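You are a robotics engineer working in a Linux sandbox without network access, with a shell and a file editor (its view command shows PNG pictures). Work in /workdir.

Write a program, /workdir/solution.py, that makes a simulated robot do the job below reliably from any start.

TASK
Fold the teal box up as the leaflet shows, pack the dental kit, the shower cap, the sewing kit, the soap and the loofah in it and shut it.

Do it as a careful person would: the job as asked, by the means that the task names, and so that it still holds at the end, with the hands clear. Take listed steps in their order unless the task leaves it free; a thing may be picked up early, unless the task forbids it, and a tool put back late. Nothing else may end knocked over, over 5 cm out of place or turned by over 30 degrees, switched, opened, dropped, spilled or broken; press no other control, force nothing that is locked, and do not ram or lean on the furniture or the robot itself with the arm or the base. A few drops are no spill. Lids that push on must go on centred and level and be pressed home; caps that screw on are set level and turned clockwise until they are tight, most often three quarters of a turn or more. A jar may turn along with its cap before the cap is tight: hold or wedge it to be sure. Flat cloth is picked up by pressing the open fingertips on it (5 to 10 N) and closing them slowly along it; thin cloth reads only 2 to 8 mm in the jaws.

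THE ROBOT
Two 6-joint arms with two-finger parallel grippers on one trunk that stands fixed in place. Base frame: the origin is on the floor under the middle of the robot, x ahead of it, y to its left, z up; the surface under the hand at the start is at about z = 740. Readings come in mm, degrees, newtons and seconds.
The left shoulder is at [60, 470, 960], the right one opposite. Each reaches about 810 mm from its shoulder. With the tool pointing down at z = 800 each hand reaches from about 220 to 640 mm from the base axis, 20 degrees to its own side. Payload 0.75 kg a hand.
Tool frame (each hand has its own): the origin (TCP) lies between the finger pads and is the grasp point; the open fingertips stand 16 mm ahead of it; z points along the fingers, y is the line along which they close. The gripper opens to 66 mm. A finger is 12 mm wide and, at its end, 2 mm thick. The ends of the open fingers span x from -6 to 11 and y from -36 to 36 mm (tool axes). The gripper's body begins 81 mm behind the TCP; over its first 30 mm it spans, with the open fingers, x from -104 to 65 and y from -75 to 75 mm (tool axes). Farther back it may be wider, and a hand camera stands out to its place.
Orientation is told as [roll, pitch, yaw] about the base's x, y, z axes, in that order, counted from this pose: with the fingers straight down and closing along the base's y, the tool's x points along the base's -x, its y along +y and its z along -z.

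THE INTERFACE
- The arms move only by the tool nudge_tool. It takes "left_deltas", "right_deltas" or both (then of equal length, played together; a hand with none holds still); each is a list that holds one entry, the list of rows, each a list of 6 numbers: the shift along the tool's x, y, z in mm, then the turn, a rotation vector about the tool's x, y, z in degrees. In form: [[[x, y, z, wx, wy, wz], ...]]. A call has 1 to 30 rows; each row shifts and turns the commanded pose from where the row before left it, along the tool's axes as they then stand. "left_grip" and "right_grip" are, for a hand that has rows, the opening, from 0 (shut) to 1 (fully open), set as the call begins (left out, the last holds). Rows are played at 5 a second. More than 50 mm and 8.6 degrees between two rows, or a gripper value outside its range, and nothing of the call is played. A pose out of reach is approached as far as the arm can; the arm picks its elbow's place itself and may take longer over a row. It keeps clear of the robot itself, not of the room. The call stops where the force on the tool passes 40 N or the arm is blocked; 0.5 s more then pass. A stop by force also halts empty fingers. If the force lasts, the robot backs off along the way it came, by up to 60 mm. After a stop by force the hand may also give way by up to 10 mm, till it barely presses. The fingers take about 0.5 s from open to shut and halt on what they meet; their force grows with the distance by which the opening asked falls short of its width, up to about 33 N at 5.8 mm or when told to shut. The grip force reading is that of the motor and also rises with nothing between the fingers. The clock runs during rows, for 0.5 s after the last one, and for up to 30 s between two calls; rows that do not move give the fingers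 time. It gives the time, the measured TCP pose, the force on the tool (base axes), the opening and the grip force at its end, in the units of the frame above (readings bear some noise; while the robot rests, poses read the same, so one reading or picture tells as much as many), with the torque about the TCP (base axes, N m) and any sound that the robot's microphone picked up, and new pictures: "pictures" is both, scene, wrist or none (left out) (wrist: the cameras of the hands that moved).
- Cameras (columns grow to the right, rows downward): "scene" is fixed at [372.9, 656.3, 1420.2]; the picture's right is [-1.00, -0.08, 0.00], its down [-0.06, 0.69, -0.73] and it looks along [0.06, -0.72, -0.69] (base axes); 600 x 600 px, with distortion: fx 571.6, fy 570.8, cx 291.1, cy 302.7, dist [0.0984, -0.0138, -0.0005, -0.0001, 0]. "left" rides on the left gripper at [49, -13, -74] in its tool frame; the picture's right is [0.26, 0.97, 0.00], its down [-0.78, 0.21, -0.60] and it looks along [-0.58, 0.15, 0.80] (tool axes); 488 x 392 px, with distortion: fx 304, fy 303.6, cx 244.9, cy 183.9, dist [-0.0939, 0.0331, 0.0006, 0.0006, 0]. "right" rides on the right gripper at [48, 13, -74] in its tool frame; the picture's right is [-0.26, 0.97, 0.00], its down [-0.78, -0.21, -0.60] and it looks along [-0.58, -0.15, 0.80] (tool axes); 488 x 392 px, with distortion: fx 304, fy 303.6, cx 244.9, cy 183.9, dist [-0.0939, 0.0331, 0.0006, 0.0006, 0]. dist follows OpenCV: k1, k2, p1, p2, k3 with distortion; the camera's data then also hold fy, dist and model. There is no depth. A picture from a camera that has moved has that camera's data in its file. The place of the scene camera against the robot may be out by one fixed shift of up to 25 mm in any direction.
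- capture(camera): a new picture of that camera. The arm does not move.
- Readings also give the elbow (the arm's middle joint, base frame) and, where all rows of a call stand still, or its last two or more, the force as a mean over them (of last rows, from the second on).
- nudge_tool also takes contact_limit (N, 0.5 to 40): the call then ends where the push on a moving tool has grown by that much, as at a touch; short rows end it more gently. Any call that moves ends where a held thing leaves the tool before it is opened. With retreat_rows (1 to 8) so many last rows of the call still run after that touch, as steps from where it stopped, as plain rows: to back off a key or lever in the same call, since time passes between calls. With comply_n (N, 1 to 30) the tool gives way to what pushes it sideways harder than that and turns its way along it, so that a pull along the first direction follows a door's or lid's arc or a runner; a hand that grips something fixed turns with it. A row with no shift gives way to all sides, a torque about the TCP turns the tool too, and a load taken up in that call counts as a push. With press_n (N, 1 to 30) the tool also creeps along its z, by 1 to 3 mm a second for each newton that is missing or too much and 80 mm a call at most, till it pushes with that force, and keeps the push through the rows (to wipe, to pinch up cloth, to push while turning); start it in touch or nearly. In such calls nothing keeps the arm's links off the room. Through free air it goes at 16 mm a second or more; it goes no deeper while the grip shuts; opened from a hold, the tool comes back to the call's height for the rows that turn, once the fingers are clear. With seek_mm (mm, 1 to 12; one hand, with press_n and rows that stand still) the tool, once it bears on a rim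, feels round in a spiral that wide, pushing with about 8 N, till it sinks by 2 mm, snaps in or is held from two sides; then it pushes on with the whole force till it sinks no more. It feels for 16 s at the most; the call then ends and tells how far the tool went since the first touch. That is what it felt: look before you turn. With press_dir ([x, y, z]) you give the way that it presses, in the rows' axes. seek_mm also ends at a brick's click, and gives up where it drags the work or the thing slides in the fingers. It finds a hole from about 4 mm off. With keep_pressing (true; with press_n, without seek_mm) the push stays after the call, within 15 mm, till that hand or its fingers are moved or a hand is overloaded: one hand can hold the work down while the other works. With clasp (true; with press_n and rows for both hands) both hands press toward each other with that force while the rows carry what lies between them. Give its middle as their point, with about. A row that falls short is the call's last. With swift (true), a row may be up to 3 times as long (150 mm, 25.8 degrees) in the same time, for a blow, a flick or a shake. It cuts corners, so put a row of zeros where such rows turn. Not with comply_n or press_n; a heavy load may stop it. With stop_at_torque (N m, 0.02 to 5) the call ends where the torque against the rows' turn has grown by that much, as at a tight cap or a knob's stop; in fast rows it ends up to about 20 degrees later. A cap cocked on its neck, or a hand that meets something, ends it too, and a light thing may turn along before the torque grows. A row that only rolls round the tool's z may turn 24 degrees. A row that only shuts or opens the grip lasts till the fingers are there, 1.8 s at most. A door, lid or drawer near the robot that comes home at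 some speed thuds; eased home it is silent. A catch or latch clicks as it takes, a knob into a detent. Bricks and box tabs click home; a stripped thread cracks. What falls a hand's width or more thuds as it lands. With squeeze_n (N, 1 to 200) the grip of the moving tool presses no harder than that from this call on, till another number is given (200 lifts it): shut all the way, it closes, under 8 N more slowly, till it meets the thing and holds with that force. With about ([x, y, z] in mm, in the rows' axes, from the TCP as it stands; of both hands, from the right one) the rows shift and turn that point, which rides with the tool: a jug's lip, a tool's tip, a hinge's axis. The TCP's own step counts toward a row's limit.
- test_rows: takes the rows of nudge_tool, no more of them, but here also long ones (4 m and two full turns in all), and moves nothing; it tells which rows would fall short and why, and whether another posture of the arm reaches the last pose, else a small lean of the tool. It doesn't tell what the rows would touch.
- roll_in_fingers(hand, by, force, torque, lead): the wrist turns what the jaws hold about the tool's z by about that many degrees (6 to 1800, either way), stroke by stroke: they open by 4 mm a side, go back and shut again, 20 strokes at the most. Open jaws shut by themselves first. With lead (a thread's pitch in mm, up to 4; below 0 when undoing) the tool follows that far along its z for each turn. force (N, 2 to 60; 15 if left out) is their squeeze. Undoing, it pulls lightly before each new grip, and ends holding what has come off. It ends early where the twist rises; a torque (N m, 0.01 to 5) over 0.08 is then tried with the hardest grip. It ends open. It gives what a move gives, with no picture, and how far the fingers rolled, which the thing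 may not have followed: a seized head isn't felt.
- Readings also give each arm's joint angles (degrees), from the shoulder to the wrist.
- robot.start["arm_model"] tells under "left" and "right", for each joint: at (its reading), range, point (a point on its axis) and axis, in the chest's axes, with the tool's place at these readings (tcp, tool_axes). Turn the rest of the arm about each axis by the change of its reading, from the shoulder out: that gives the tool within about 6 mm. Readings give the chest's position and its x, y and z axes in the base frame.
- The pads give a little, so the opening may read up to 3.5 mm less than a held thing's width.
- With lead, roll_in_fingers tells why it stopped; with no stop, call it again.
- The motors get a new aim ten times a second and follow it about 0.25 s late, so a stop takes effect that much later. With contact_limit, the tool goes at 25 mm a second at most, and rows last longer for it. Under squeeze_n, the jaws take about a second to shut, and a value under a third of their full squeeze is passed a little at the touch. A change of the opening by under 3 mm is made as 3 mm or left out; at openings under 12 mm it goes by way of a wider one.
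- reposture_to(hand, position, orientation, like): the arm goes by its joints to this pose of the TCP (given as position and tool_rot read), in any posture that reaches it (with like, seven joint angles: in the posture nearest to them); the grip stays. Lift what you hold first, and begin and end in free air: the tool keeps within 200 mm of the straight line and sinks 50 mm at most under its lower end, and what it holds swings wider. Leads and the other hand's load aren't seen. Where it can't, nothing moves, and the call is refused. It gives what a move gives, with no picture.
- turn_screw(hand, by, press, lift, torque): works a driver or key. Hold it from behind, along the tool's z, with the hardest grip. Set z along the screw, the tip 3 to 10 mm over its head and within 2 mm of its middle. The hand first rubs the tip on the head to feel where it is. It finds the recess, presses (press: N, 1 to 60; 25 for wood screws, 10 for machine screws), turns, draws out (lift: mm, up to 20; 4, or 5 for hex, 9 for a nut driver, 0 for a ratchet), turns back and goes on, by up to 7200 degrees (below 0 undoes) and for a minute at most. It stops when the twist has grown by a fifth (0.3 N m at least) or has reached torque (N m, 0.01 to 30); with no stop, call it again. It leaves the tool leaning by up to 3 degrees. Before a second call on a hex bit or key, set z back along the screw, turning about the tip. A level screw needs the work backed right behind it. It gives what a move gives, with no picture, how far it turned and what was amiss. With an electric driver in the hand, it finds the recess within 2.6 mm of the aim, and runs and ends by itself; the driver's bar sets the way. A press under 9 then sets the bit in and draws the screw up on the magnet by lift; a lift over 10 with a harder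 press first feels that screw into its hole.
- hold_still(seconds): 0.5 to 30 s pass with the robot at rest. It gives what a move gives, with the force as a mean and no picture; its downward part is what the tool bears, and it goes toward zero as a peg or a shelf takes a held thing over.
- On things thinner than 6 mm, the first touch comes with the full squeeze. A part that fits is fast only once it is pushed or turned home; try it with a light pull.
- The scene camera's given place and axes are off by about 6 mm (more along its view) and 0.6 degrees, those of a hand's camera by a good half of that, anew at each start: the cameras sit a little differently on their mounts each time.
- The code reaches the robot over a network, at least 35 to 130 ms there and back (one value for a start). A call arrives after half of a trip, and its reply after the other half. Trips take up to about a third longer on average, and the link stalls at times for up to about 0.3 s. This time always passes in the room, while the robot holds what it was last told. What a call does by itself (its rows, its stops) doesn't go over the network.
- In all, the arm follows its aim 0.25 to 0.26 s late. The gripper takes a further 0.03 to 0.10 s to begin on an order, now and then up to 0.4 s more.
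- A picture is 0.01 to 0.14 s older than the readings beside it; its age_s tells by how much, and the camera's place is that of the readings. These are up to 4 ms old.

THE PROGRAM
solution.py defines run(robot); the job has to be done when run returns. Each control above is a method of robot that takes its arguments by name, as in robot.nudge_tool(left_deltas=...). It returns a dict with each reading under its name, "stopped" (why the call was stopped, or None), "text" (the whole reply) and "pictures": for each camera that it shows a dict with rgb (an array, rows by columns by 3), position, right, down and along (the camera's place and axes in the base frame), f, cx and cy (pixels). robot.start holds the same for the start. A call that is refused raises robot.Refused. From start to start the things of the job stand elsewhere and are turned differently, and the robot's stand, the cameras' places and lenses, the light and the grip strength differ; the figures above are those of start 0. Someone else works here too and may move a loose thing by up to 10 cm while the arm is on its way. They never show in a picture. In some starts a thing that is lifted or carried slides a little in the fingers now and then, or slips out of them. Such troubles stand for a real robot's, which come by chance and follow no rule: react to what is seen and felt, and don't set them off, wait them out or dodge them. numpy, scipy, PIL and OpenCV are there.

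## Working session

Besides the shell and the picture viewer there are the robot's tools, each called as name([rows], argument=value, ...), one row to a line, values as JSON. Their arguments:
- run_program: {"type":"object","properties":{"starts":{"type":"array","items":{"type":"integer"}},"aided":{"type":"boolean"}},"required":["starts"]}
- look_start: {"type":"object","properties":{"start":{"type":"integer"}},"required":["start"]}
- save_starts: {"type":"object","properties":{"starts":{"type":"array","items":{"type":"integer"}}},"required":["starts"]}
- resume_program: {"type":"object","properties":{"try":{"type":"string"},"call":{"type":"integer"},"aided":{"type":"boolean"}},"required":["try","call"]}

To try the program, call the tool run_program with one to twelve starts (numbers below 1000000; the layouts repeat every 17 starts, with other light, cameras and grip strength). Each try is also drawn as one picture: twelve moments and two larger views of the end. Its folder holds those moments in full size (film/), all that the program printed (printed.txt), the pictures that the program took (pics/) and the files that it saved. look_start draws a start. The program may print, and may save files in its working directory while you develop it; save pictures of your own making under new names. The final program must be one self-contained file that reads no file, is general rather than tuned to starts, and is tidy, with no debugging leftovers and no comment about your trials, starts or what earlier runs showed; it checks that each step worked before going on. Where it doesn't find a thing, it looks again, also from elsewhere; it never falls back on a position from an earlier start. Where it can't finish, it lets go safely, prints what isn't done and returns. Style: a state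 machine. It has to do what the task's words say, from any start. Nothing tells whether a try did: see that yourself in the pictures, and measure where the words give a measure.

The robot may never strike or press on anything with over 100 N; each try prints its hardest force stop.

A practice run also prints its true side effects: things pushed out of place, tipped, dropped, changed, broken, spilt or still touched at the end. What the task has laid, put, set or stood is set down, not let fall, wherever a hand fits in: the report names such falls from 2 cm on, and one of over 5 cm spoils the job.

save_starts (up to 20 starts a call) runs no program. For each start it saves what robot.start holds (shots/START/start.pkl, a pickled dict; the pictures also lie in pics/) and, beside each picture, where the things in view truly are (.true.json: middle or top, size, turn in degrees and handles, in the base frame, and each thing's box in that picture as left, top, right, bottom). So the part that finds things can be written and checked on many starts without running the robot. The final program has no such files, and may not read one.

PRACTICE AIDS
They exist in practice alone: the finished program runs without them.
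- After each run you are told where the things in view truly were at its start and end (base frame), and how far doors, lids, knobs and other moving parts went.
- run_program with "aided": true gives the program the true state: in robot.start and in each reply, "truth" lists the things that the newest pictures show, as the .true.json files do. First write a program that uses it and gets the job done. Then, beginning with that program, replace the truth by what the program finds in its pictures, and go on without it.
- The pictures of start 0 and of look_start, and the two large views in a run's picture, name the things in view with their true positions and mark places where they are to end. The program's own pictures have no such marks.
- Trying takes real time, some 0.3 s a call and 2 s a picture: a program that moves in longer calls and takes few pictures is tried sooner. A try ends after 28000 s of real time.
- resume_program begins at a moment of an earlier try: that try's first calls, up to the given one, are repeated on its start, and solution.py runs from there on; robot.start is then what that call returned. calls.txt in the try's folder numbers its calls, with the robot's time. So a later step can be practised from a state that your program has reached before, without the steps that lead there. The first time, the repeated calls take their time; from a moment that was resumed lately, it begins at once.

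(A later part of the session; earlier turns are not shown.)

View /workdir/v/a.png

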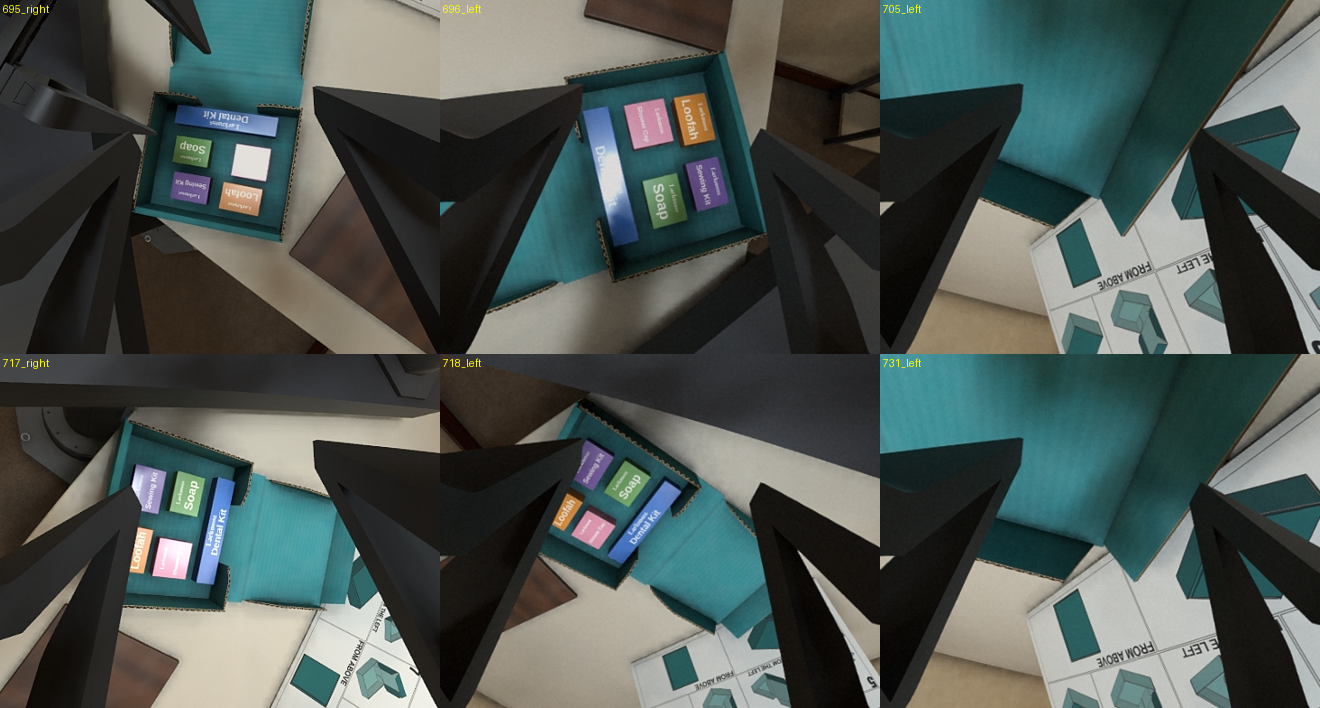

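```bash
cd /workdir && wc -l src/*.py && cat cfg.json && cat build.sh && cat src/p4_motion.py
```

```text
   218 src/p1_geometry.py
   195 src/p2_shapes.py
   226 src/p3_vision.py
   239 src/p4_motion.py
   212 src/p5_strokes.py
   384 src/p6_plan.py
   136 src/p7_pack.py
   726 src/p8_job.py
  2336 total
{"troubles": 8, "folds": 3, "real": 3600}
#!/bin/bash
cd /workdir; python3 - <<'PY'
import glob
open('prog.py','w').write('\n\n'.join(open(f).read() for f in sorted(glob.glob('src/p*.py'))))
PY
python3 -c "import prog"
# ------------------------------------------------------------------ moving

MID = (0, 0, TIP)
NO_LOAD = (0, 0, 0, *MID)
LEEWAYS = (22, 13, 6)


class Arm:
    """Turns wanted true tool poses and pushes into commands for soft joints with friction."""
    FRICTION = np.array([.17, .71, .48, .2, .23, .19])
    SAG = np.array([0, -.16, -.07, -.3, -.5, 0])
    STIFFNESS = np.radians([90, 255, 250, 45, 70, 20]) * 1000

    def __init__(self, name, reading):
        self.name = name
        self.offsets = np.zeros(6)
        self.opening = OPEN
        self.read(reading)
        self.restart()
        self.command = self.setpoint(self.aim, self.load)

    def read(self, reading):
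        turn = Rotation.from_euler('xyz', reading[self.name + '_tool_rot'], degrees=True).as_matrix()
        self.reported = rigid(reading[self.name + '_position'], turn) @ DOWN
        self.q = ik(self.name, self.reported)
        self.width = reading[self.name + '_gripper_width']
        self.force = np.linalg.norm(reading[self.name + '_wrist_force'])

    def restart(self):
        """After a stop the robot goes on from where it is, and makes up for most of its sag."""
        self.command, self.sure = fk(self.name, self.q + .62 * self.give(self.q, np.array(NO_LOAD))), False
        self.aim = self.pose()
        self.bias = np.zeros(3)
        self.way = np.zeros(6)
        self.load = np.array(NO_LOAD, float)
        self.last = self.q.copy()

    def pose(self):
        return fk(self.name, self.q + self.offsets)

    def error(self):
        return self.pose()[:3, 3] - self.aim[:3, 3]

    def trim(self):
        """Makes up for the error that the tool has in free air."""
        self.bias = self.bias - np.clip(self.error(), -6, 6)

    def give(self, q, load):
        """How far the joints yield to the arm's weight and to a load (force, point in the tool frame) that it pushes with."""
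        waist, elbow, fore, wrist, tool = links(self.name, q)
        points = np.array([F[:3, 3] for F in (waist, waist, elbow, fore, fore, fore)])
        axes = np.array([F[:3, k] for F, k in ((waist, 2), (waist, 1), (waist, 1), (fore, 2), (fore, 1), (tool, 2))])
        masses = ((points[0] + points[2]) / 2, .8, 2), ((points[2] + points[3]) / 2, .7, 3), (points[3] + tool[:3, :3] @ [-6, 0, 80], .8, 6)
        weight = sum(kg * np.cross(at - points, [0, 0, -9.81e-3]) * (np.arange(6) < n)[:, None] for at, kg, n in masses)
        return np.cross(axes, apply(tool, load[3:]) - points) @ load[:3] / self.STIFFNESS + self.SAG * (weight * axes).sum(1)

    def setpoint(self, M, load):
        """The command that brings the tool to M while it pushes with a load."""
        q = ik(self.name, shift(*self.bias) @ M)
        give = self.give(q, load)
        q -= self.offsets
        moved = abs(q - self.last) > .06
        self.way = np.where(moved, np.sign(q - self.last), self.way)
        self.last = np.where(moved, q, self.last)
        return fk(self.name, q + give + self.FRICTION * self.way)

    def commands(self, path, load):
        """Commands along a path, over which the load changes evenly to the given one."""
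        begin = self.load
        self.load = begin if load is None else np.array(load, float)
        out = [self.command]
        for i, M in enumerate(path):
            out += line(out[-1], self.setpoint(M, begin + (self.load - begin) * (i + 1) / len(path)), 49, 8.5)
        self.aim = path[-1]
        return out[1:]


def route(hand, A, B, room, wanted):
    """Rows from A to B that keep room(poses) at the wanted mm, or at what the ends have; None if there are none."""
    rng, n = np.random.default_rng(0), np.arange(600)[:, None]
    wild, inclined = rng.uniform(.3, 1.3, n.shape) * (n >= 5), n >= 200
    lifts = rng.normal(size=(2, len(n), 3)) * [70, 70, 0] * inclined + np.resize([0, 40, 90, 150, 220], n.shape) * [0, 0, 1]
    up, down = (ik(hand, shift(*lift.T[..., None] * np.linspace(0, 1, 7)) @ M) for lift, M in zip(lifts, (A, B)))
    t = np.linspace(0, 1, 25)[:, None]
    swerves = rng.normal(size=(len(n), 1, 6)) * [16, 12, 12, 20, 15, 30] * wild[:, None] * np.sin(np.pi * t)
    tries = np.concatenate([up[:, :-1], (1 - t) * up[:, -1:] + t * down[:, -1:] + swerves, down[:, -2::-1]], 1)
    poses = fk(hand, tries)
    turn = np.degrees(np.arccos(np.clip((np.einsum('...ij,...ij', poses[:, 1:, :3, :3], poses[:, :-1, :3, :3]) - 1) / 2, -1, 1)))
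    rows = np.cumsum(np.c_[np.zeros(len(tries)), np.maximum(norm(np.diff(poses[..., :3, 3], axis=1)) / 42, turn / 7.6) + 1e-6], 1)
    first, last = room(np.array([A, B]))
    need = np.minimum(wanted, np.minimum(first + 3 * rows, last + 3 * (rows[:, -1:] - rows)) - 2)
    for batch in np.split(np.lexsort([rows[:, -1], inclined[:, 0]]), [2, 12, 50, 200, 300, 450]):
        for k in batch[(room(poses[batch]) >= need[batch]).all(1)][:1]:
            at = np.linspace(0, rows[k, -1], int(rows[k, -1]) + 2)[1:]
            return list(fk(hand, np.column_stack([np.interp(at, rows[k], q) for q in tries[k].T])))


class Hands:
    """Both arms, with the cameras."""

    def __init__(self, robot):
        self.robot = robot
        self.arm = {h: Arm(h, robot.start) for h in HANDS}
        self.cargo = {h: np.zeros((0, 4)) for h in HANDS}
        self.clicks = 0
        self.take(robot.start)
        self.mount = {v.camera: v.mount for v in self.views if v.camera in HANDS}

    def take(self, reply):
        self.clicks += reply['text'].count('click')
        if 'left_position' in reply:
            self.readings = reply
            for arm in self.arm.values():
                arm.read(reply)
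        self.views = [View(c, p, self.arm.get(c)) for c, p in (reply.get('pictures') or {}).items()]
        return reply

    def capture(self, *cameras):
        views = []
        for camera in cameras:
            self.take(self.robot.capture(camera=camera))
            views += self.views
        return views

    def laden(self, hand):
        return len(self.cargo[hand]) > 0 and self.arm[hand].width > 10

    def settle(self, hand):
        """Rows are relative, and stops change the robot's command; in free air a move by the joints sets it anew."""
        arm = self.arm[hand]
        if arm.sure and norm(arm.error()) < 5:
            return
        turn = Rotation.from_matrix((arm.command @ DOWN)[:3, :3]).as_euler('xyz', degrees=True)
        with contextlib.suppress(self.robot.Refused):
            self.take(self.robot.reposture_to(hand=hand, position=arm.command[:3, 3].tolist(), orientation=turn.tolist(),
                                              like=self.readings[hand + '_joint angles']))
            arm.sure = True

    def move(self, paths, loads={}, grips={}, **options):
        """Plays a path for each given hand; raises Blocked where the robot stops."""
        commands = {h: self.arm[h].commands(path, loads.get(h)) for h, path in paths.items()}
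        n = max(map(len, commands.values()))
        for i in range(0, n, 30):
            args = {k: v for k, v in options.items() if v is not None}
            for h, c in commands.items():
                arm = self.arm[h]
                c = [arm.command] + (c + c[-1:] * (n - len(c)))[i:i + 30]
                args[h + '_deltas'] = [[untwist(inv(A) @ B).tolist() for A, B in zip(c, c[1:])]]
                arm.command = c[-1]
                if grips.get(h) is not None:
                    args[h + '_grip'] = grips[h] / OPEN
                    arm.opening = grips[h]
            reply = self.take(self.robot.nudge_tool(**args))
            if reply['stopped'] or 'out of reach' in reply['text']:
                for h in HANDS:
                    if reply['stopped'] or h + ' hand out of reach' in reply['text']:
                        self.arm[h].restart()
                raise Blocked(reply['stopped'] or 'out of reach')
        return reply

    def go(self, hand, *goals, mm=25., deg=6., least=1, load=None, grip=None, **options):
        """Takes one hand through some poses in straight lines."""
        path = [self.arm[hand].aim]
        for goal in goals:
            path += line(path[-1], goal, mm, deg, least)
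        return self.move({hand: path[1:]}, {hand: load}, {hand: grip}, **options)

    def stay(self, hand, rows, **options):
        return self.go(hand, self.arm[hand].aim, least=rows, **options)

    def room(self, hand, poses, blocks, other=None, opening=OPEN):
        """How far (mm) a hand at these poses keeps from its limits, the blocks and the other arm."""
        balls = arm_balls(hand, poses, np.r_[hand_balls(opening), self.cargo[hand]])
        room = np.minimum(reach(hand, poses, self.arm[hand].offsets) + 8, gap(balls, blocks + [TABLE_TOP]))
        if other is not None:
            room = np.minimum(room, apart(arm_balls(hand, poses), arm_balls(OTHER[hand], other)) - 6)
        return room

    def rest(self, hand, blocks):
        """A pose on the hand's own side, out of the other's way."""
        x, y, z, spin = grid((270, 330, 400), (260, 340, 420, 500), (930, 1000), range(0, 360, 30)).T
        poses = shift(x, y * np.sign(SHOULDER[hand][1]), z) @ rot('z', spin) @ DOWN
        return poses[np.argmax(np.minimum(self.room(hand, poses, blocks), 40) + y / 30 - self.effort(hand, poses) / 4)]

    def travel(self, goals, blocks, grips={}):
        """Takes one hand or both through free air to their goals, by way of their rests if need be."""
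        if self.cross(goals, blocks, grips):
            return
        for h in goals:
            self.cross({h: self.rest(h, blocks)}, blocks, {})
        if not any(self.cross(goals, blocks, grips, wanted) for wanted in LEEWAYS):
            raise Failed('no free way for the ' + ' and '.join(goals) + ' hand')

    def cross(self, goals, blocks, grips, wanted=LEEWAYS[0]):
        """Moves the hands together if they can, else in turn; tells whether there was a way."""
        now = {h: self.arm[h].aim for h in HANDS}
        opening = {h: max(self.arm[h].opening, grips.get(h, 0)) for h in HANDS}

        def way(h, other):
            if other is None or apart(arm_balls(h, goals[h]), arm_balls(OTHER[h], other)) > 8:
                return route(h, now[h], goals[h], lambda poses: self.room(h, poses, blocks, other, opening[h]), wanted)

        def plans():
            if len(goals) == 2:
                paths = {h: way(h, None) for h in HANDS}
                if all(paths.values()):
                    n = max(map(len, paths.values()))
                    balls = [arm_balls(h, np.array(p + p[-1:] * (n - len(p)))) for h, p in paths.items()]
                    room = apart(*balls)
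                    if room.min() >= min(35, room[0] - 1, room[-1] - 1):
                        yield [paths]
                for h, g in OTHER.items():
                    yield [{h: way(h, now[g])}, {g: way(g, goals[h])}]
            else:
                yield [{h: way(h, now[OTHER[h]]) for h in goals}]

        for plan in plans():
            if all(all(paths.values()) for paths in plan):
                for h in goals:
                    self.arm[h].bias = np.zeros(3)
                for paths in plan:
                    self.move({h: p + p[-1:] for h, p in paths.items()}, dict.fromkeys(paths, NO_LOAD), grips)
                    for h in paths:
                        self.settle(h)
                return True
        return False

    def outlooks(self, hand, target, distances):
        """Tool poses from which the hand's camera looks down at a point."""
        heading, lean, spin, distance = grid(range(0, 360, 45), (8, 25, 42), range(0, 360, 30), distances).T
        M = rot('z', heading) @ rot('y', lean) @ rot('z', spin) @ DOWN
        camera = M @ self.mount[hand]
        M[:, :3, 3] = target - camera[:, :3, 3] - distance[:, None] * camera[:, :3, 2]
        return M[camera[:, 2, 2] < -.55]

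    def effort(self, hand, poses):
        """About how many rows it takes to get to these poses."""
        arm = self.arm[hand]
        return (abs(ik(hand, poses) - ik(hand, arm.aim)) / [5, 5, 6, 9, 8, 8]).max(-1)
```

```bash
cd /workdir && cat src/p5_strokes.py
```

```text
# ------------------------------------------------------------------ the folds
# A stroke is given in the frame of a crease: u across it and out, v along it, w up.

OUTER, INNER = (0, OPEN / 2, TIP), (0, -OPEN / 2 - 1, TIP)
ACROSS = rigid((0, 0, 0), [[0, 1, 0], [1, 0, 0], [0, 0, -1]])
ROLL = 16

# The hand goes through the poses while its point pushes with the force; then it does what the duty names.
Move = namedtuple('Move', 'poses force point grip mm rows duty')


def move(*poses, force=(0, 0, 0), point=OUTER, grip=None, mm=6, rows=1, duty=None):
    return Move(poses, np.array(force, float), np.array(point, float), grip, mm, rows, duty)


def pad(u, v, w, lean=0, roll=0, yaw=0, point=OUTER):
    """The tool pose that has this point of a finger at u, v, w, with the jaws across the crease."""
    return shift(u, v, w) @ rot('z', yaw) @ rot('x', roll) @ rot('y', lean) @ ACROSS @ shift(*-np.array(point, float))


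def at_rest(angle):
    """The angle to which a crease springs back from this one."""
    return .585 * angle - 4.5


def corner(s):
    """The corner of the fingertip that has got under the card."""
    return 6 * s, OPEN / 2, TIP - 12 * sind(ROLL)


def on_edge(u, w, lean, s):
    return pad(u, 12.5 * s, w, lean, -ROLL * s, 10 * s, corner(s))


def on_face(r, angle, s, lean=7):
    lean, roll = np.interp(angle, (105, 165), (lean, max(25, lean + 8))), np.interp(angle, (105, 165), (ROLL, 10))
    return pad(r * cosd(angle) + 1.5 * sind(angle), 6 * s, 1.5 + r * sind(angle) - 1.5 * cosd(angle), lean, -roll * s)


def get_under(length, s, push, lean=7):
    """One corner of a fingertip lifts the card's edge by friction, and the other walks in under it."""
    first, u, w = (-6 * s, OPEN / 2, TIP), length - push / 4, 12 * sind(ROLL)

    def at(u, w, roll, yaw=-10):
        return pad(u, 0, w, lean, roll * s, yaw * s, first)

    return [move(at(length + 12, 45, 3), grip=OPEN),
            move(at(length + 8, 12, 3), mm=9, duty='aim'),
            move(at(length + 7, 0, 3), mm=4),
            move(force=(0, 0, -6), point=first, rows=2, duty='feel'),
            move(at(length + 7, 2, 3), at(length + 1, -.5, 3), point=first, mm=2),
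            move(at(u, 0, 3), force=(-push, 0, -4), point=first, mm=2, rows=3, duty='edge'),
            move(at(u, w / 2, -ROLL / 2), force=(-push, 0, -3), point=first, duty='stay low'),
            move(at(u, w, -ROLL), force=(-push, 0, -3), point=first, duty='stay low'),
            move(at(u, w, -ROLL, 0), on_edge(u, w + 1, lean, s), force=(-push, 0, 0), point=corner(s), mm=25, duty='rise')]


def lift(length, start, s, push, lean):
    """Raises a panel by its edge from where it rests to 55 degrees."""
    def at(angle, out=0):
        return on_edge((length - 2) * cosd(angle) + 1.5 * sind(angle) + out, length * sind(angle), lean + min(8, angle / 1.5), s)

    first = np.degrees(5 / length)
    if start < first:
        moves = get_under(length, s, push, lean)
    else:
        below = max(min(start, 55) - 2 * first, first / 2)
        moves = [move(shift(z=55) @ at(below, 12), grip=OPEN), move(at(below, 12), mm=12)]
    angles = [a for a in (2 * first, 3.2 * first, 25, 35, 45, 55) if a > min(start, 54)]
    return moves + [move(*map(at, angles), force=(-.8 * push, 0, 0), point=corner(s), mm=length / 13)]


def bend(length, r, start, top, press, s, lean):
    """Folds a short panel over to the top angle, so that it springs back to about upright."""
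    moves = lift(length, start, s, 10, lean)
    for angles, force in (((78,), (-5, 0, -1)), ((95, 115), (-6, 0, -3)), ((130, 145), (-4, 0, -6)), ((160, 176), (-1, 0, -press))):
        if angles[0] < top:
            moves.append(move(*[on_face(r, min(a, top), s, lean) for a in angles], force=force))
    last = moves[-1]
    back = [on_face(r, a, s, lean) for a in (150, 125, 100, 80, 60) if at_rest(top) - 30 < a < top]
    return moves + [move(force=last.force, rows=10, duty='gauge'), move(*back, mm=10), move(shift(z=60) @ back[-1], mm=25)]


def twist_ear(start, turn, tilt):
    """Pinches an ear by its upper edge and twists it far round; u, v, w are those of its upright hinge."""
    def at(angle, w=38):
        return rot('z', angle * turn) @ pad(0, 40 * turn, w, roll=tilt * turn, point=MID)

    start = min(start + 15, 80) if start > 10 else -20
    return [move(at(start, 85), grip=60 if start < 60 else 36),
            move(at(start, 62), mm=9, duty='aim'),
            move(at(start), mm=9),
            move(grip=0, rows=3, duty='pinched'),
            move(*map(at, np.linspace(start, 168, 12)[1:]), mm=25),
            move(rows=8, duty='pinched'),
            move(*map(at, np.linspace(168, 90, 6)[1:]), mm=25),
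            move(grip=30, rows=2),
            move(at(90, 95), mm=25)]


def raise_front(front, turn, s):
    """Breaks the double crease at the top of the front wall, then raises the wall."""
    def at(u, w, lean):
        return pad(u, 6 * s, w, lean, -8 * s)

    if turn > 25:
        u = max(51 * cosd(front) + 57 * cosd(front + turn), 56) + 14
        moves = [move(at(u, 90, 8), grip=OPEN), move(at(u, 22, 8), at(62, 30, 5), mm=10)]
    else:
        moves = get_under(107.7, s, 7) + [
            move(on_edge(105, 13, 10, s), on_edge(102, 26, 15, s), on_edge(96, 40, 15, s), force=(-7, 0, 0), point=corner(s), mm=5),
            move(on_edge(88, 50, 13, s), on_edge(77, 53, 10, s), on_edge(66, 47, 5, s), force=(-7, 0, -2), point=corner(s), mm=5)]
    return moves + [move(at(55, 37, 0), at(33, 32, 4), force=(-6, 0, -2), mm=5),
                    move(force=(-5, 0, -2), rows=3),
                    move(at(50, 35, 6), at(74, 28, 12), at(68, 12, 20), mm=9),
                    move(at(58, 4, 22), force=(-5, 0, -1), mm=5),
                    move(at(56, 9, 22), at(53, 17, 22), force=(-7, 0, 3), mm=5),
                    move(at(48, 29, 22), at(40, 39, 22), at(27, 49, 22), force=(-7, 0, -1.5), mm=5),
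                    move(at(50, 40, 18), at(66, 28, 12), mm=12),
                    move(at(70, 110, 12), mm=25)]


def roll_over(front, roll):
    """One finger holds the front wall upright while the other rolls the inner wall over the ears and into the slots."""
    def outer(u, w, lean, opening):
        return pad(u, 0, w, lean, roll, point=(0, opening / 2, TIP))

    def under(angle):
        r = np.interp(angle, (20, 85), (46, 41))
        return outer(r * cosd(angle), 1.5 + r * sind(angle), np.interp(angle, (10, 85), (20, 42)), OPEN)

    def astride(opening, w, lean=0, u=1.5, force=(0, 0, 0), **options):
        return move(outer(u, w, lean, max(opening, 10)), grip=opening, force=force, point=MID, **options)

    start = np.clip(front - 12, 8, 50)
    clear = under(start) @ shift(y=9)
    return [move(clear @ shift(z=-85), grip=OPEN),
            move(clear @ shift(z=-55), mm=10, duty='aim'),
            move(clear, mm=12),
            move(*map(under, np.linspace(start, 85, 7)), force=(-5, 0, 0)),
            *[astride(opening, 42, 42, 3, (-5, 0, -1)) for opening in (59, 52, 45, 39)],
            astride(39, 43, 24, 2, (-4, 0, -2)),
            astride(39, 37, 4, force=(-2, 0, -6)),
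            astride(32, 30, force=(-2, 0, -8), rows=3),
            astride(32, 5, force=(-2, 0, -7), mm=4),
            astride(22, 5, force=(-1, 0, -4), rows=3),
            astride(13, 5, force=(0, 0, -3), rows=3),
            astride(0, 5, rows=3),
            move(outer(1.5, 5, 7, 10), outer(1.5, 5, -10, 10), point=MID, grip=0, rows=6, duty='click'),
            move(rows=2, duty='gripped'),
            move(grip=30, rows=2),
            move(outer(1.5, 20, 0, 10), outer(1.5, 80, 0, 10), mm=20)]


def press_home(v, roll):
    """Presses the top of the front wall down until its tabs click."""
    def at(w):
        return pad(-7, v, w + 2 * abs(sind(roll)), 0, roll, 90, MID)

    return ([move(at(85), grip=0), move(at(65), mm=7, duty='aim'), move(at(55), mm=4)] +
            [move(force=(0, 0, -n), point=MID, rows=4) for n in (12, 22)] + [move(at(65), mm=5), move(at(110), mm=25)])


def tip_up(start, lean, roll):
    """Bends the crease of the back wall, which is held flat, by pushing the tray over by its front wall."""
    def at(angle, out=0):
        return shift(*apply(rot('y', angle), (-175 - out, 0, 35))) @ pad(0, 0, 1.5, -np.interp(angle, (0, 90), (40, lean)), roll, point=MID)

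    def push(*angles, force=8, **options):
        return move(*map(at, angles), force=apply(rot('y', angles[-1]), (force, 0, 0)), point=MID, **options)

    moves = [move(shift(z=60) @ at(start, 16), grip=0), move(at(start, 16), mm=12, duty='aim'), move(at(start), mm=4), push(start, rows=3)]
    moves += [push(a - 10, a, mm=11) for a in (15, 35, 55, 75, 92) if a > start + 10]
    return moves + [push(93, rows=8), push(85, 75, 65, force=6, mm=14), push(55, 45, force=4, mm=12),
                    move(at(45, 12), mm=4), move(shift(z=50) @ at(45, 30), mm=25)]


def shut_lid(back, lid, roll):
    """Draws the lid over by its far corner, squeezes the flap in behind the front wall and presses the lid home."""
    def on(back, lid, inset, lean=0, opening=OPEN):
        a = back + lid
        u = 51.1 * cosd(back) + (163.1 - inset) * cosd(a) + 1.5 * sind(a)
        w = 1.5 + 51.1 * sind(back) + (163.1 - inset) * sind(a) - 1.5 * cosd(a)
        return pad(u, 0, w, lean, roll, point=(0, opening / 2 + 1, TIP))

    def hook(back, lid):
        return shift(z=-22) @ on(back, lid, 0) if back + lid < 90 else on(back, lid, 24)

    def tuck(angle, opening, force=(0, 0, 0), **options):
        angle = max(angle, back + lid)
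        return move(on(87, angle - 87, 50, 149 - angle + .6 * (opening - 49), opening), grip=opening, force=force, point=MID, mm=4, **options)

    swing = [(b, l) for b, l in ((55, 3), (65, 7), (75, 10), (85, 12), (90, 22), (90, 34), (90, 43), (90, 52)) if b + l > back + lid]
    if swing:
        start = shift(10) @ hook(back, lid)
        moves = [move(shift(z=80) @ start, grip=OPEN), move(start, mm=15), move(*[hook(*k) for k in swing], force=(-1, 0, -.5), mm=16)]
    else:
        moves = [move(shift(z=70) @ on(back, lid, 50), grip=OPEN), move(shift(z=25) @ on(back, lid, 50), mm=12)]
    if back + lid < 170:
        moves += [tuck(145, OPEN, np.multiply((1.5, 0, -1.5), bool(swing)), duty='aim'),
                  tuck(148, 58, (4, 0, -2.5), rows=4),
                  tuck(150, 49, (6, 0, -3.5), rows=4, duty='squeeze'),
                  tuck(154, 49, (6, 0, -3), rows=3, duty='squeeze'),
                  tuck(159, 49, (6, 0, -3), rows=3),
                  tuck(169, 49, (6, 0, -2), duty='sunk'),
                  tuck(170, OPEN, (0, 0, -1))]
    return moves + [move(on(87, 85, 50, 0), force=(0, 0, -1.5), mm=4, rows=3, duty='release'),
                    move(on(87, 88, 51, 5), force=(0, 0, -1.5), mm=4, rows=3, duty='stay low'),
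                    move(on(87, 92.5, 52, 7), force=(0, 0, -1.5), mm=3),
                    move(force=(0, 0, -1.5), rows=20),
                    move(shift(z=8) @ on(87, 93, 52, 7), mm=4),
                    move(shift(z=90) @ on(87, 93, 52, 7), mm=25)]
```

```bash
cd /workdir && sed -n 1,370p src/p8_job.py
```

```text
# ------------------------------------------------------------------ the job

CARD_SQUEEZE, ITEM_SQUEEZE = 200, 10
GRIPPED = {'pinched': 8, 'gripped': 14}
SWERVES = np.array(sorted(range(-80, 81, 5), key=abs))
TRIES = 8
SLIPPED = 'the box has slipped from under the fingers'
OWN_SPACE = 620
MIDDLE = (380, 50)


class Job:
    """A state machine: each state does one thing, checks it and returns the next state."""

    def __init__(self, robot):
        self.hands, self.sight = Hands(robot), Sight()
        self.room = self.box = self.board = self.board_home = self.board_waits = None
        self.items, self.done, self.excused, self.tries = {}, set(), set(), Counter()
        self.step = self.plan = None
        self.doubted, self.piling = BOX.state(), False
        self.state = self.survey

    def run(self):
        while self.state:
            try:
                self.state = self.state()
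            except Failed as trouble:
                self.state = self.recover(trouble)

    def attempt(self, what, most=TRIES):
        self.tries[what] += 1
        if self.tries[what] > most:
            raise Hopeless(what + ' keeps failing')

    # -------------------------------------------------------------- knowing what is where

    def item_blocks(self, but=None):
        return [block for name, item in self.items.items() if name != but for block in item.shape.blocks(item.state)]

    def blocks(self, but=None):
        """All that a travelling hand has to keep clear of."""
        return self.room.fixtures + BOARD.blocks(self.board) + BOX.blocks(self.box) + self.item_blocks(but)

    def refresh_room(self):
        loose = [block for item in self.items.values() if item.state[2] < TABLE + 1 for block in item.shape.blocks(item.state)]
        self.room.board = [(stand(self.board) @ shift(z=15), np.array([90., 120, 15]))] + loose

    def floor_at(self, point, name):
        """The height of what an item at this point lies on."""
        packed = [item for other, item in self.items.items() if other != name and other in self.done and item.state[2] < TABLE + 4]
        under = [state[2] + shape.thick for shape, state in [(BOARD, self.board), (BOX, self.box)] + packed if shape.bears(state, point)]
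        return max(under, default=TABLE)

    def tour(self, target, blocks, been, distances=(330, 420), steep=False):
        """Pictures of a point from hand poses unlike those in been; steep ones look into the box."""
        goals = {}
        for h in HANDS[::-1]:
            poses = self.hands.outlooks(h, target, distances)
            poses = poses[self.hands.room(h, poses, blocks, goals.get(OTHER[h])) > 35]
            if len(poses):
                q = ik(h, poses) * [1, 1, 1, 1, 1, .5]
                novelty = np.min([norm(q - p) for p in been[h]], 0) if been.setdefault(h, []) else 0
                slant = np.degrees(np.arccos(-(poses @ self.hands.mount[h])[:, 2, 2]))
                k = np.argmax(novelty - 2 * self.hands.effort(h, poses) - steep * slant)
                goals[h] = poses[k]
                been[h].append(q[k])
            else:
                goals[h] = self.hands.rest(h, blocks)
        self.hands.travel(goals, blocks, dict.fromkeys(goals, OPEN))
        return self.hands.capture(*goals)

    def bends(self, state):
        latched = state[BOX.index('front')] == 90 and (self.hands.clicks or 'tabs' in self.done)
        return bends(state, TRAY * bool(latched) + ['back'] * bool('back' in self.done and state[4]))

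    def check_box(self, views):
        """Whether these views agree that the box lies where it was seen last; one place is doubted only once."""
        state = self.sight.follow(BOX, views, self.box, 130, 30)[0]
        here, there = self.sight.agreement(BOX, views, [self.box, state])
        if offset(state, self.box) < 20 or there < here + max(.15 * abs(here), 15) or offset(self.doubted, self.box) < 10:
            return True
        self.doubted = self.box
        return False

    def watch_box(self, views, rivals=()):
        """Follows the box into these views, and tells whether it was seen; rivals are other shapes that it may have taken."""
        def likeliest(*places):
            states = [np.r_[place[:4], form[4:]] for form in (self.box, *rivals) for place in places]
            return states[np.argmax(self.sight.agreement(BOX, views, states) + 15 * (np.arange(len(states)) < len(places)))]

        state = likeliest(self.box)
        for _ in range(1 + bool(rivals)):
            state = likeliest(self.sight.follow(BOX, views, state, 130, 30, self.bends(state))[0], state)
        state, _, points = self.sight.fit(BOX, views, state, BOX.modes(x=3, y=3, yaw=1) + self.bends(state), (12, 8, 5, 3, 3))
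        if points > 65:
            self.place_box(state)
        return points > 65

    def place_box(self, state):
        """Notes a new state of the box; what is packed goes along."""
        for name, (shape, place) in self.items.items():
            if BOX.bears(self.box, place[:3]) and not BOARD.bears(self.board, place[:3]):
                self.items[name] = Item(shape, carried(place, self.box, state))
        self.box = state

    def imagine(self, box, board):
        """The job as it would be with the box and the board in these states."""
        then = copy.copy(self)
        then.board = board
        then.items = {name: Item(shape, carried(state, self.board, board) if BOARD.bears(self.board, state[:3]) else state)
                      for name, (shape, state) in self.items.items()}
        then.place_box(box)
        return then

    def look_at_box(self, point=(0, 0, 0), rivals=()):
        """Looks at a point in the frame of the box with all cameras and, if the box is not there, over the whole table."""
        lids = [BOX.blocks(np.r_[self.box[:4], form[4:]], set(BOX.names) - {'lid', 'flap'}) for form in rivals if form[BOX.index('lid')] > 5]
        blocks, been = sum(lids, self.blocks()), {}
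        views = self.tour(apply(stand(self.box), point), blocks, been) + self.hands.capture('scene')
        while not self.watch_box(views, rivals):
            self.attempt('finding the box')
            views = views[-3:] + self.tour(np.r_[MIDDLE, TABLE], blocks, been) + self.hands.capture('scene')
            found = [self.sight.find(BOX, views, np.r_[MIDDLE, TABLE, yaw, form[4:]], 350, 30, 18)[0]
                     for form in rockings(self.box) for yaw in range(0, 360, 60)]
            self.place_box(found[np.argmax(self.sight.agreement(BOX, views, found))])

    def watch_item(self, name, views, radius):
        """Follows an item into these views; tells whether it was seen."""
        shape, state = self.items[name]
        yaw, period = state[3], 90 if np.ptp(shape.size[:2]) < 5 else 180
        self.sight.screen = BOX.frames(self.box)
        for radius in (radius, 10):
            state, _, points = self.sight.follow(shape, views, state, radius, 90)
            state[2:4] = self.floor_at(state[:3], name), yaw + (state[3] - yaw + period / 2) % period - period / 2
        if points >= 14:
            self.items[name] = Item(shape, state)
        return points >= 14

    def look_at_board(self, expected):
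        """Follows the board, which has gone where most of the items on it have gone."""
        views = self.tour(np.r_[expected, TABLE], self.blocks(), {}) + self.hands.capture('scene')
        guesses = []
        for name, (_, old) in list(self.items.items()):
            if BOARD.bears(self.board, old[:3]) and self.watch_item(name, views, 160):
                guesses.append(carried(self.board, old, self.items[name].state))
        guess = np.median(guesses, 0) if guesses else self.sight.follow(BOARD, views, np.r_[expected, self.board[2:]], 60, 20)[0]
        self.board = self.sight.fit(BOARD, views, guess, BOARD.modes(x=5, y=5, yaw=3), (12, 8, 5, 3))[0]
        for name in self.unpacked():
            self.watch_item(name, views, 10)
        self.refresh_room()

    # -------------------------------------------------------------- states

    def survey(self):
        """Finds leaflet, blank, board and items, and calibrates arms and cameras on the blank's outline."""
        self.attempt('the survey', 3)
        hands, sight = self.hands, self.sight
        views = hands.capture(*HANDS, 'scene') if self.tries['the survey'] > 1 else hands.views
        leaflet = sight.find_leaflet(views, np.array([650, 50, TABLE, -90]), 560, 90)[0]
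        box = sight.find(BOX, views, BOX.state(x=MIDDLE[0], y=MIDDLE[1]), 330, 180, 22)[0]
        unknown = walls(np.eye(4), dict.fromkeys(range(-90, 91, 30), OWN_SPACE))
        blocks = leaflet_blocks(stand(leaflet), 40) + [(shift(z=TABLE), np.array([2000, 2000, 50]))] + unknown
        been = {}
        for y in (0, -200, 50, -330, -100):
            views = views + self.tour(apply(stand(box), (0, y, 0)), blocks, been, (260, 340, 420))
        views = [v for v in views if v.camera != 'scene'] + hands.capture('scene')
        box = sight.find(BOX, views, box, 130, 30, 14)[0]
        box, _, points = sight.fit(BOX, views, box, BOX.modes(x=30, y=30, yaw=5), (40, 30, 20, 14, 10, 7, 5, 3, 3), True)
        if points < 300:
            raise Failed('the blank is not clearly seen')
        for h, arm in hands.arm.items():
            arm.offsets = sight.errors[h][6:]
            arm.aim, arm.last = arm.pose(), arm.q
        leaflet = sight.find_leaflet(views, leaflet, 45, 10)[0]
        kit = sight.find(ITEMS['dental kit'], views, BOARD.state(x=450, y=-50, z=TABLE + BOARD.thick), 500, 90, 14)[0]
        views += self.tour(kit[:3], blocks, been)
        self.box, self.board, self.items = box, BOARD.state(kit, z=TABLE), {name: Item(shape, kit) for name, shape in ITEMS.items()}
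        for radius in (260, 10):
            unseen = [name for name in ITEMS if not self.watch_item(name, views, radius)]
            if unseen:
                raise Failed('not found: ' + ', '.join(unseen))
            x, y = np.mean([item.state[:2] for item in self.items.values()], 0)
            self.board = sight.follow(BOARD, views, BOARD.state(self.board, x=x, y=y), 60, 90)[0]
        self.board_home = self.board.copy()
        things = [shape.rim_points(shape.frames(state)) for shape, state in ((BOX, self.box), (BOARD, self.board))]
        desk = sight.find_desk(views, np.r_[(leaflet + box[:4])[:3] / 2, leaflet[3] + 90], things)
        self.room = Room(desk, leaflet, {h: arm.offsets for h, arm in hands.arm.items()})
        self.refresh_room()
        return self.choose

    def choose(self):
        """Decides what comes next."""
        stages = [[name for name in stage if name not in self.done] for stage in STAGES]
        self.queue = [stage for stage in stages if stage] + [['shut']]
        if len(self.queue) > 1:
            return self.prepare
        if self.box[4]:
            return self.set_out
        if self.board_due():
            return self.put_board_back
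        if self.unpacked():
            return self.pack
        return self.finish if 'shut' in self.done else self.prepare

    def unpacked(self):
        return [name for name in ITEMS if name not in self.done]

    def stowed(self, name):
        """Whether an item lies well in the box; after some tries, less will do."""
        return in_box(self.items[name], self.box, 12 if name in self.excused or self.tries['packing the ' + name] > 4 else 1)

    def board_due(self):
        """Whether the board has been moved for something that is done now."""
        return self.board_waits is not None and self.board_waits <= self.done

    def prepare(self):
        """Looks for a fold of the present stage that can be made where the box lies."""
        for name in self.queue[0]:
            self.step = Step(name, self.box)
            self.step.vary(self.tries['getting to ' + name] // 2, self.tries[SLIPPED])
            self.plan = abs(self.step.before[4] - self.box[4]) < 15 and self.room.suits(self.step, stand(self.box))
            if self.plan:
                return self.inspect if name == 'shut' and 'inspection' not in self.done else self.fold
        return self.move_box

    def move_box(self):
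        """Takes the box to a place where the next folds can be made."""
        self.attempt('moving the box for ' + self.queue[0][0], 7)
        steps, state = [], self.box
        for name in sum(self.queue, [])[:4]:
            steps.append(Step(name, state))
            state = steps[-1].after
        tilt = steps[0].before[4]
        later = list(itertools.takewhile(lambda step: bool(step.before[4]) == bool(tilt), steps[1:]))
        chart = Chart(self.room, BOX.state(self.box, tilt=max(tilt, self.box[4])))
        if self.bring_box(chart, self.room.ranked(self.room.workplaces(steps[0], chart), later, chart), tilt):
            return self.choose
        return self.make_room

    def set_out(self):
        """Lays the box down where items can be brought to it and, if it may be, where it can be shut."""
        def serving(goals):
            useless = []
            for k in goals:
                x, y, yaw = row = chart.rows[k]
                if len(useless) < 25 and not any(norm((row - other) * [1, 1, 2]) < 50 for other in useless):
                    if self.imagine(BOX.state(self.box, x=x, y=y, yaw=yaw, tilt=0), board).next_item():
                        yield k
                    else:
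                        useless.append(row)

        self.attempt('moving the box for packing', 9)
        chart, shut = Chart(self.room, self.box), Step('shut', self.box)
        board = self.board_home if self.board_due() else self.board
        if self.board_waits is not None:
            self.room.board += BOARD.blocks(self.board_home)
        fitting, values = (a[:4000] for a in self.room.roomy([shut.before], chart))
        for name, weight in zip(self.unpacked(), (120, 40, 40, 40, 40)):
            values = values + weight * self.imagine(self.box, board).ease(name, places_of(chart.rows[fitting]))
        rated = sorted(zip(values, fitting), reverse=True)
        goals = self.room.ranked(rated[:250], [shut], chart) + [k for _, k in rated[250:]]
        self.refresh_room()
        if self.bring_box(chart, serving(goals), 0) or self.box[4] and self.bring_box(chart, goals, 0):
            return self.choose
        if self.box[4]:
            raise Hopeless('no place for packing')
        self.piling = True
        return self.choose if self.next_item() else self.dislodge

    def bring_box(self, chart, goals, tilt):
        """Takes the box to the first of the goals that it can be brought to; tells whether there was one."""
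        for way in map(chart.way, itertools.islice(goals, 40)):
            if chart.walled:
                legs = self.room.legs(tipping(self.box, way[0][4])[:-1] + way + tipping(way[-1], tilt)[1:])
            else:
                spots = apply(stand(self.box), grid(range(-60, 61, 30), range(-60, 61, 30), [3]))
                leg = self.room.slide(spots, (np.array(way) - way[0])[:, :3], self.room.board, True)
                legs = leg and len(way) > 1 and [(*leg, way)]
            for hand, path, states in legs or []:
                self.pinch_along(hand, path, states) if chart.walled else self.slide_along(hand, path, 14, 5)
                self.place_box(states[-1])
                self.look_at_box((0, 130 * bool(self.box[4]), 0), rockings(self.box))
            if legs:
                return True
        return False

    def make_room(self):
        """Pushes the board away from the box till the folds are made."""
        x, y = self.board[:2] - self.box[:2]
        self.board_waits = set(sum(self.queue[:-1] or self.queue, [])) | (self.board_waits or set())
        if not self.shift_board((120, 100, 80, 60, 40), atand(y, x) + SWERVES):
            raise Hopeless('no place for the fold ' + self.queue[0][0])
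        return self.choose

    def fetch_board(self):
        """Pushes the board so that an item on it comes within reach."""
        name = self.unpacked()[0]
        self.board_waits = {name}
        if not self.shift_board((70, 95, 120, 45), range(0, 360, 15), lambda then: then.within_reach(name) > AMPLE - 4):
            raise Hopeless('the ' + name + ' is out of reach')
        return self.choose

    def put_board_back(self):
        """Pushes the board home: straight, by way of another place, or once the box is shut."""
        self.attempt('putting the board back')
        self.look_at_board(self.board[:2])
        if self.push_board(self.board_home, 15) < 35:
            self.board_waits = None
        elif not self.shift_board((40, 70, 100), range(0, 360, 15)):
            self.board_waits = {'shut'}
        return self.choose

    def shift_board(self, distances, headings, helps=bool):
        """Pushes the board to the first place that helps and from which it can be pushed home; tells whether there was one."""
        def moved(distance, heading, turn=0):
            return self.imagine(self.box, self.board + [distance * cosd(heading), distance * sind(heading), 0, turn, 0])

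        self.attempt('moving the board')
        self.look_at_board(self.board[:2])
        for doubt, distance, heading in itertools.product((1, .6, .3), distances, headings):
            then = moved(distance, heading)
            if (self.room.inside(then.board[:3]) > 70 and self.push_toward(then.board, BOX.blocks(self.box), 20, 0) and helps(then)
                    and all(moved(distance + 15 * doubt, heading, turn * doubt).push_toward(self.board_home, [], 0, 15) for turn in (-10, 10))
                    and all(moved(distance, heading + veer * doubt).push_toward(self.board_home, [], 0, 30, True) for veer in (-15, 15))):
                awkward = [name for name in self.unpacked() if self.within_reach(name) < ENOUGH]
                self.push_board(then.board, 20)
                self.board_waits |= {name for name in awkward if self.within_reach(name) > ENOUGH + 3}
                return True
        return False

    def push_toward(self, goal, blocks, clearance, widest, rough=False):
        """The push that takes the board nearest to a state and keeps it clear of the blocks; a rough one may turn it or end early."""
        x, y = goal[:2] - self.board[:2]
        rim = BOARD.rim_points(BOARD.frames(self.board))
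        ways = grid(SWERVES[abs(SWERVES) <= widest], (1, .75, .5) if rough else [1])
        for swerve, share in sorted(ways, key=lambda way: np.hypot(sind(way[0]), (1 - way[1]) * cosd(way[0]))):
            heading, distance = atand(y, x) + swerve, np.hypot(x, y) * cosd(swerve) * share
            if gap((rim + [distance * cosd(heading), distance * sind(heading), 0], 0), self.room.fixtures + blocks) > clearance:
                push = self.room.shove(BOARD, self.board, heading, distance, self.item_blocks() + blocks, goal[3] - self.board[3], 16 * rough)
                if push:
                    return push

    def push_board(self, goal, tolerance):
        """Pushes the board as near to a state as it can be brought; gives the distance that is left."""
        for _ in range(4):
            box = BOX.blocks(self.box)
            push = norm(goal[:2] - self.board[:2]) > tolerance and (self.push_toward(goal, box, -1, 25) or self.push_toward(goal, box, -1, 45, True))
            if not push:
                break
            self.slide_along(*push, 3, 3)
            self.look_at_board(goal[:2])
        return norm(goal[:2] - self.board[:2])

    def fold(self):
        """Makes the planned fold, with the other hand holding the box down."""
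        step, plan, hands = self.step, self.plan, self.hands
        self.attempt('getting to ' + step.name, 3 * TRIES)
        worker, holder = plan.hand, OTHER[plan.hand]
        goals = {worker: stand(self.box) @ poses_of(plan.stroke)[0]}
        if step.press:
            goals[holder] = stand(self.box) @ shift(z=30) @ plan.hold
        self.approach(goals, {worker: plan.stroke.moves[0].grip, holder: 0}, stand(self.box) @ poses_of(plan.stroke))
        if not self.check_box(hands.capture(*goals, 'scene')):
            return self.review
        self.attempt('the fold ' + step.name)
        self.done.discard('inspection')
        if step.press:
            self.hold_down(holder, stand(self.box) @ plan.hold, step.press, step.tolerance)
        close = self.sight.fit(BOX, hands.capture(worker), self.box, BOX.modes(x=2, y=2, yaw=.6) + self.bends(self.box), (10, 6, 4, 3))[0]
        place, after = stand(close if offset(close, self.box) < 5 else self.box), step.after
```

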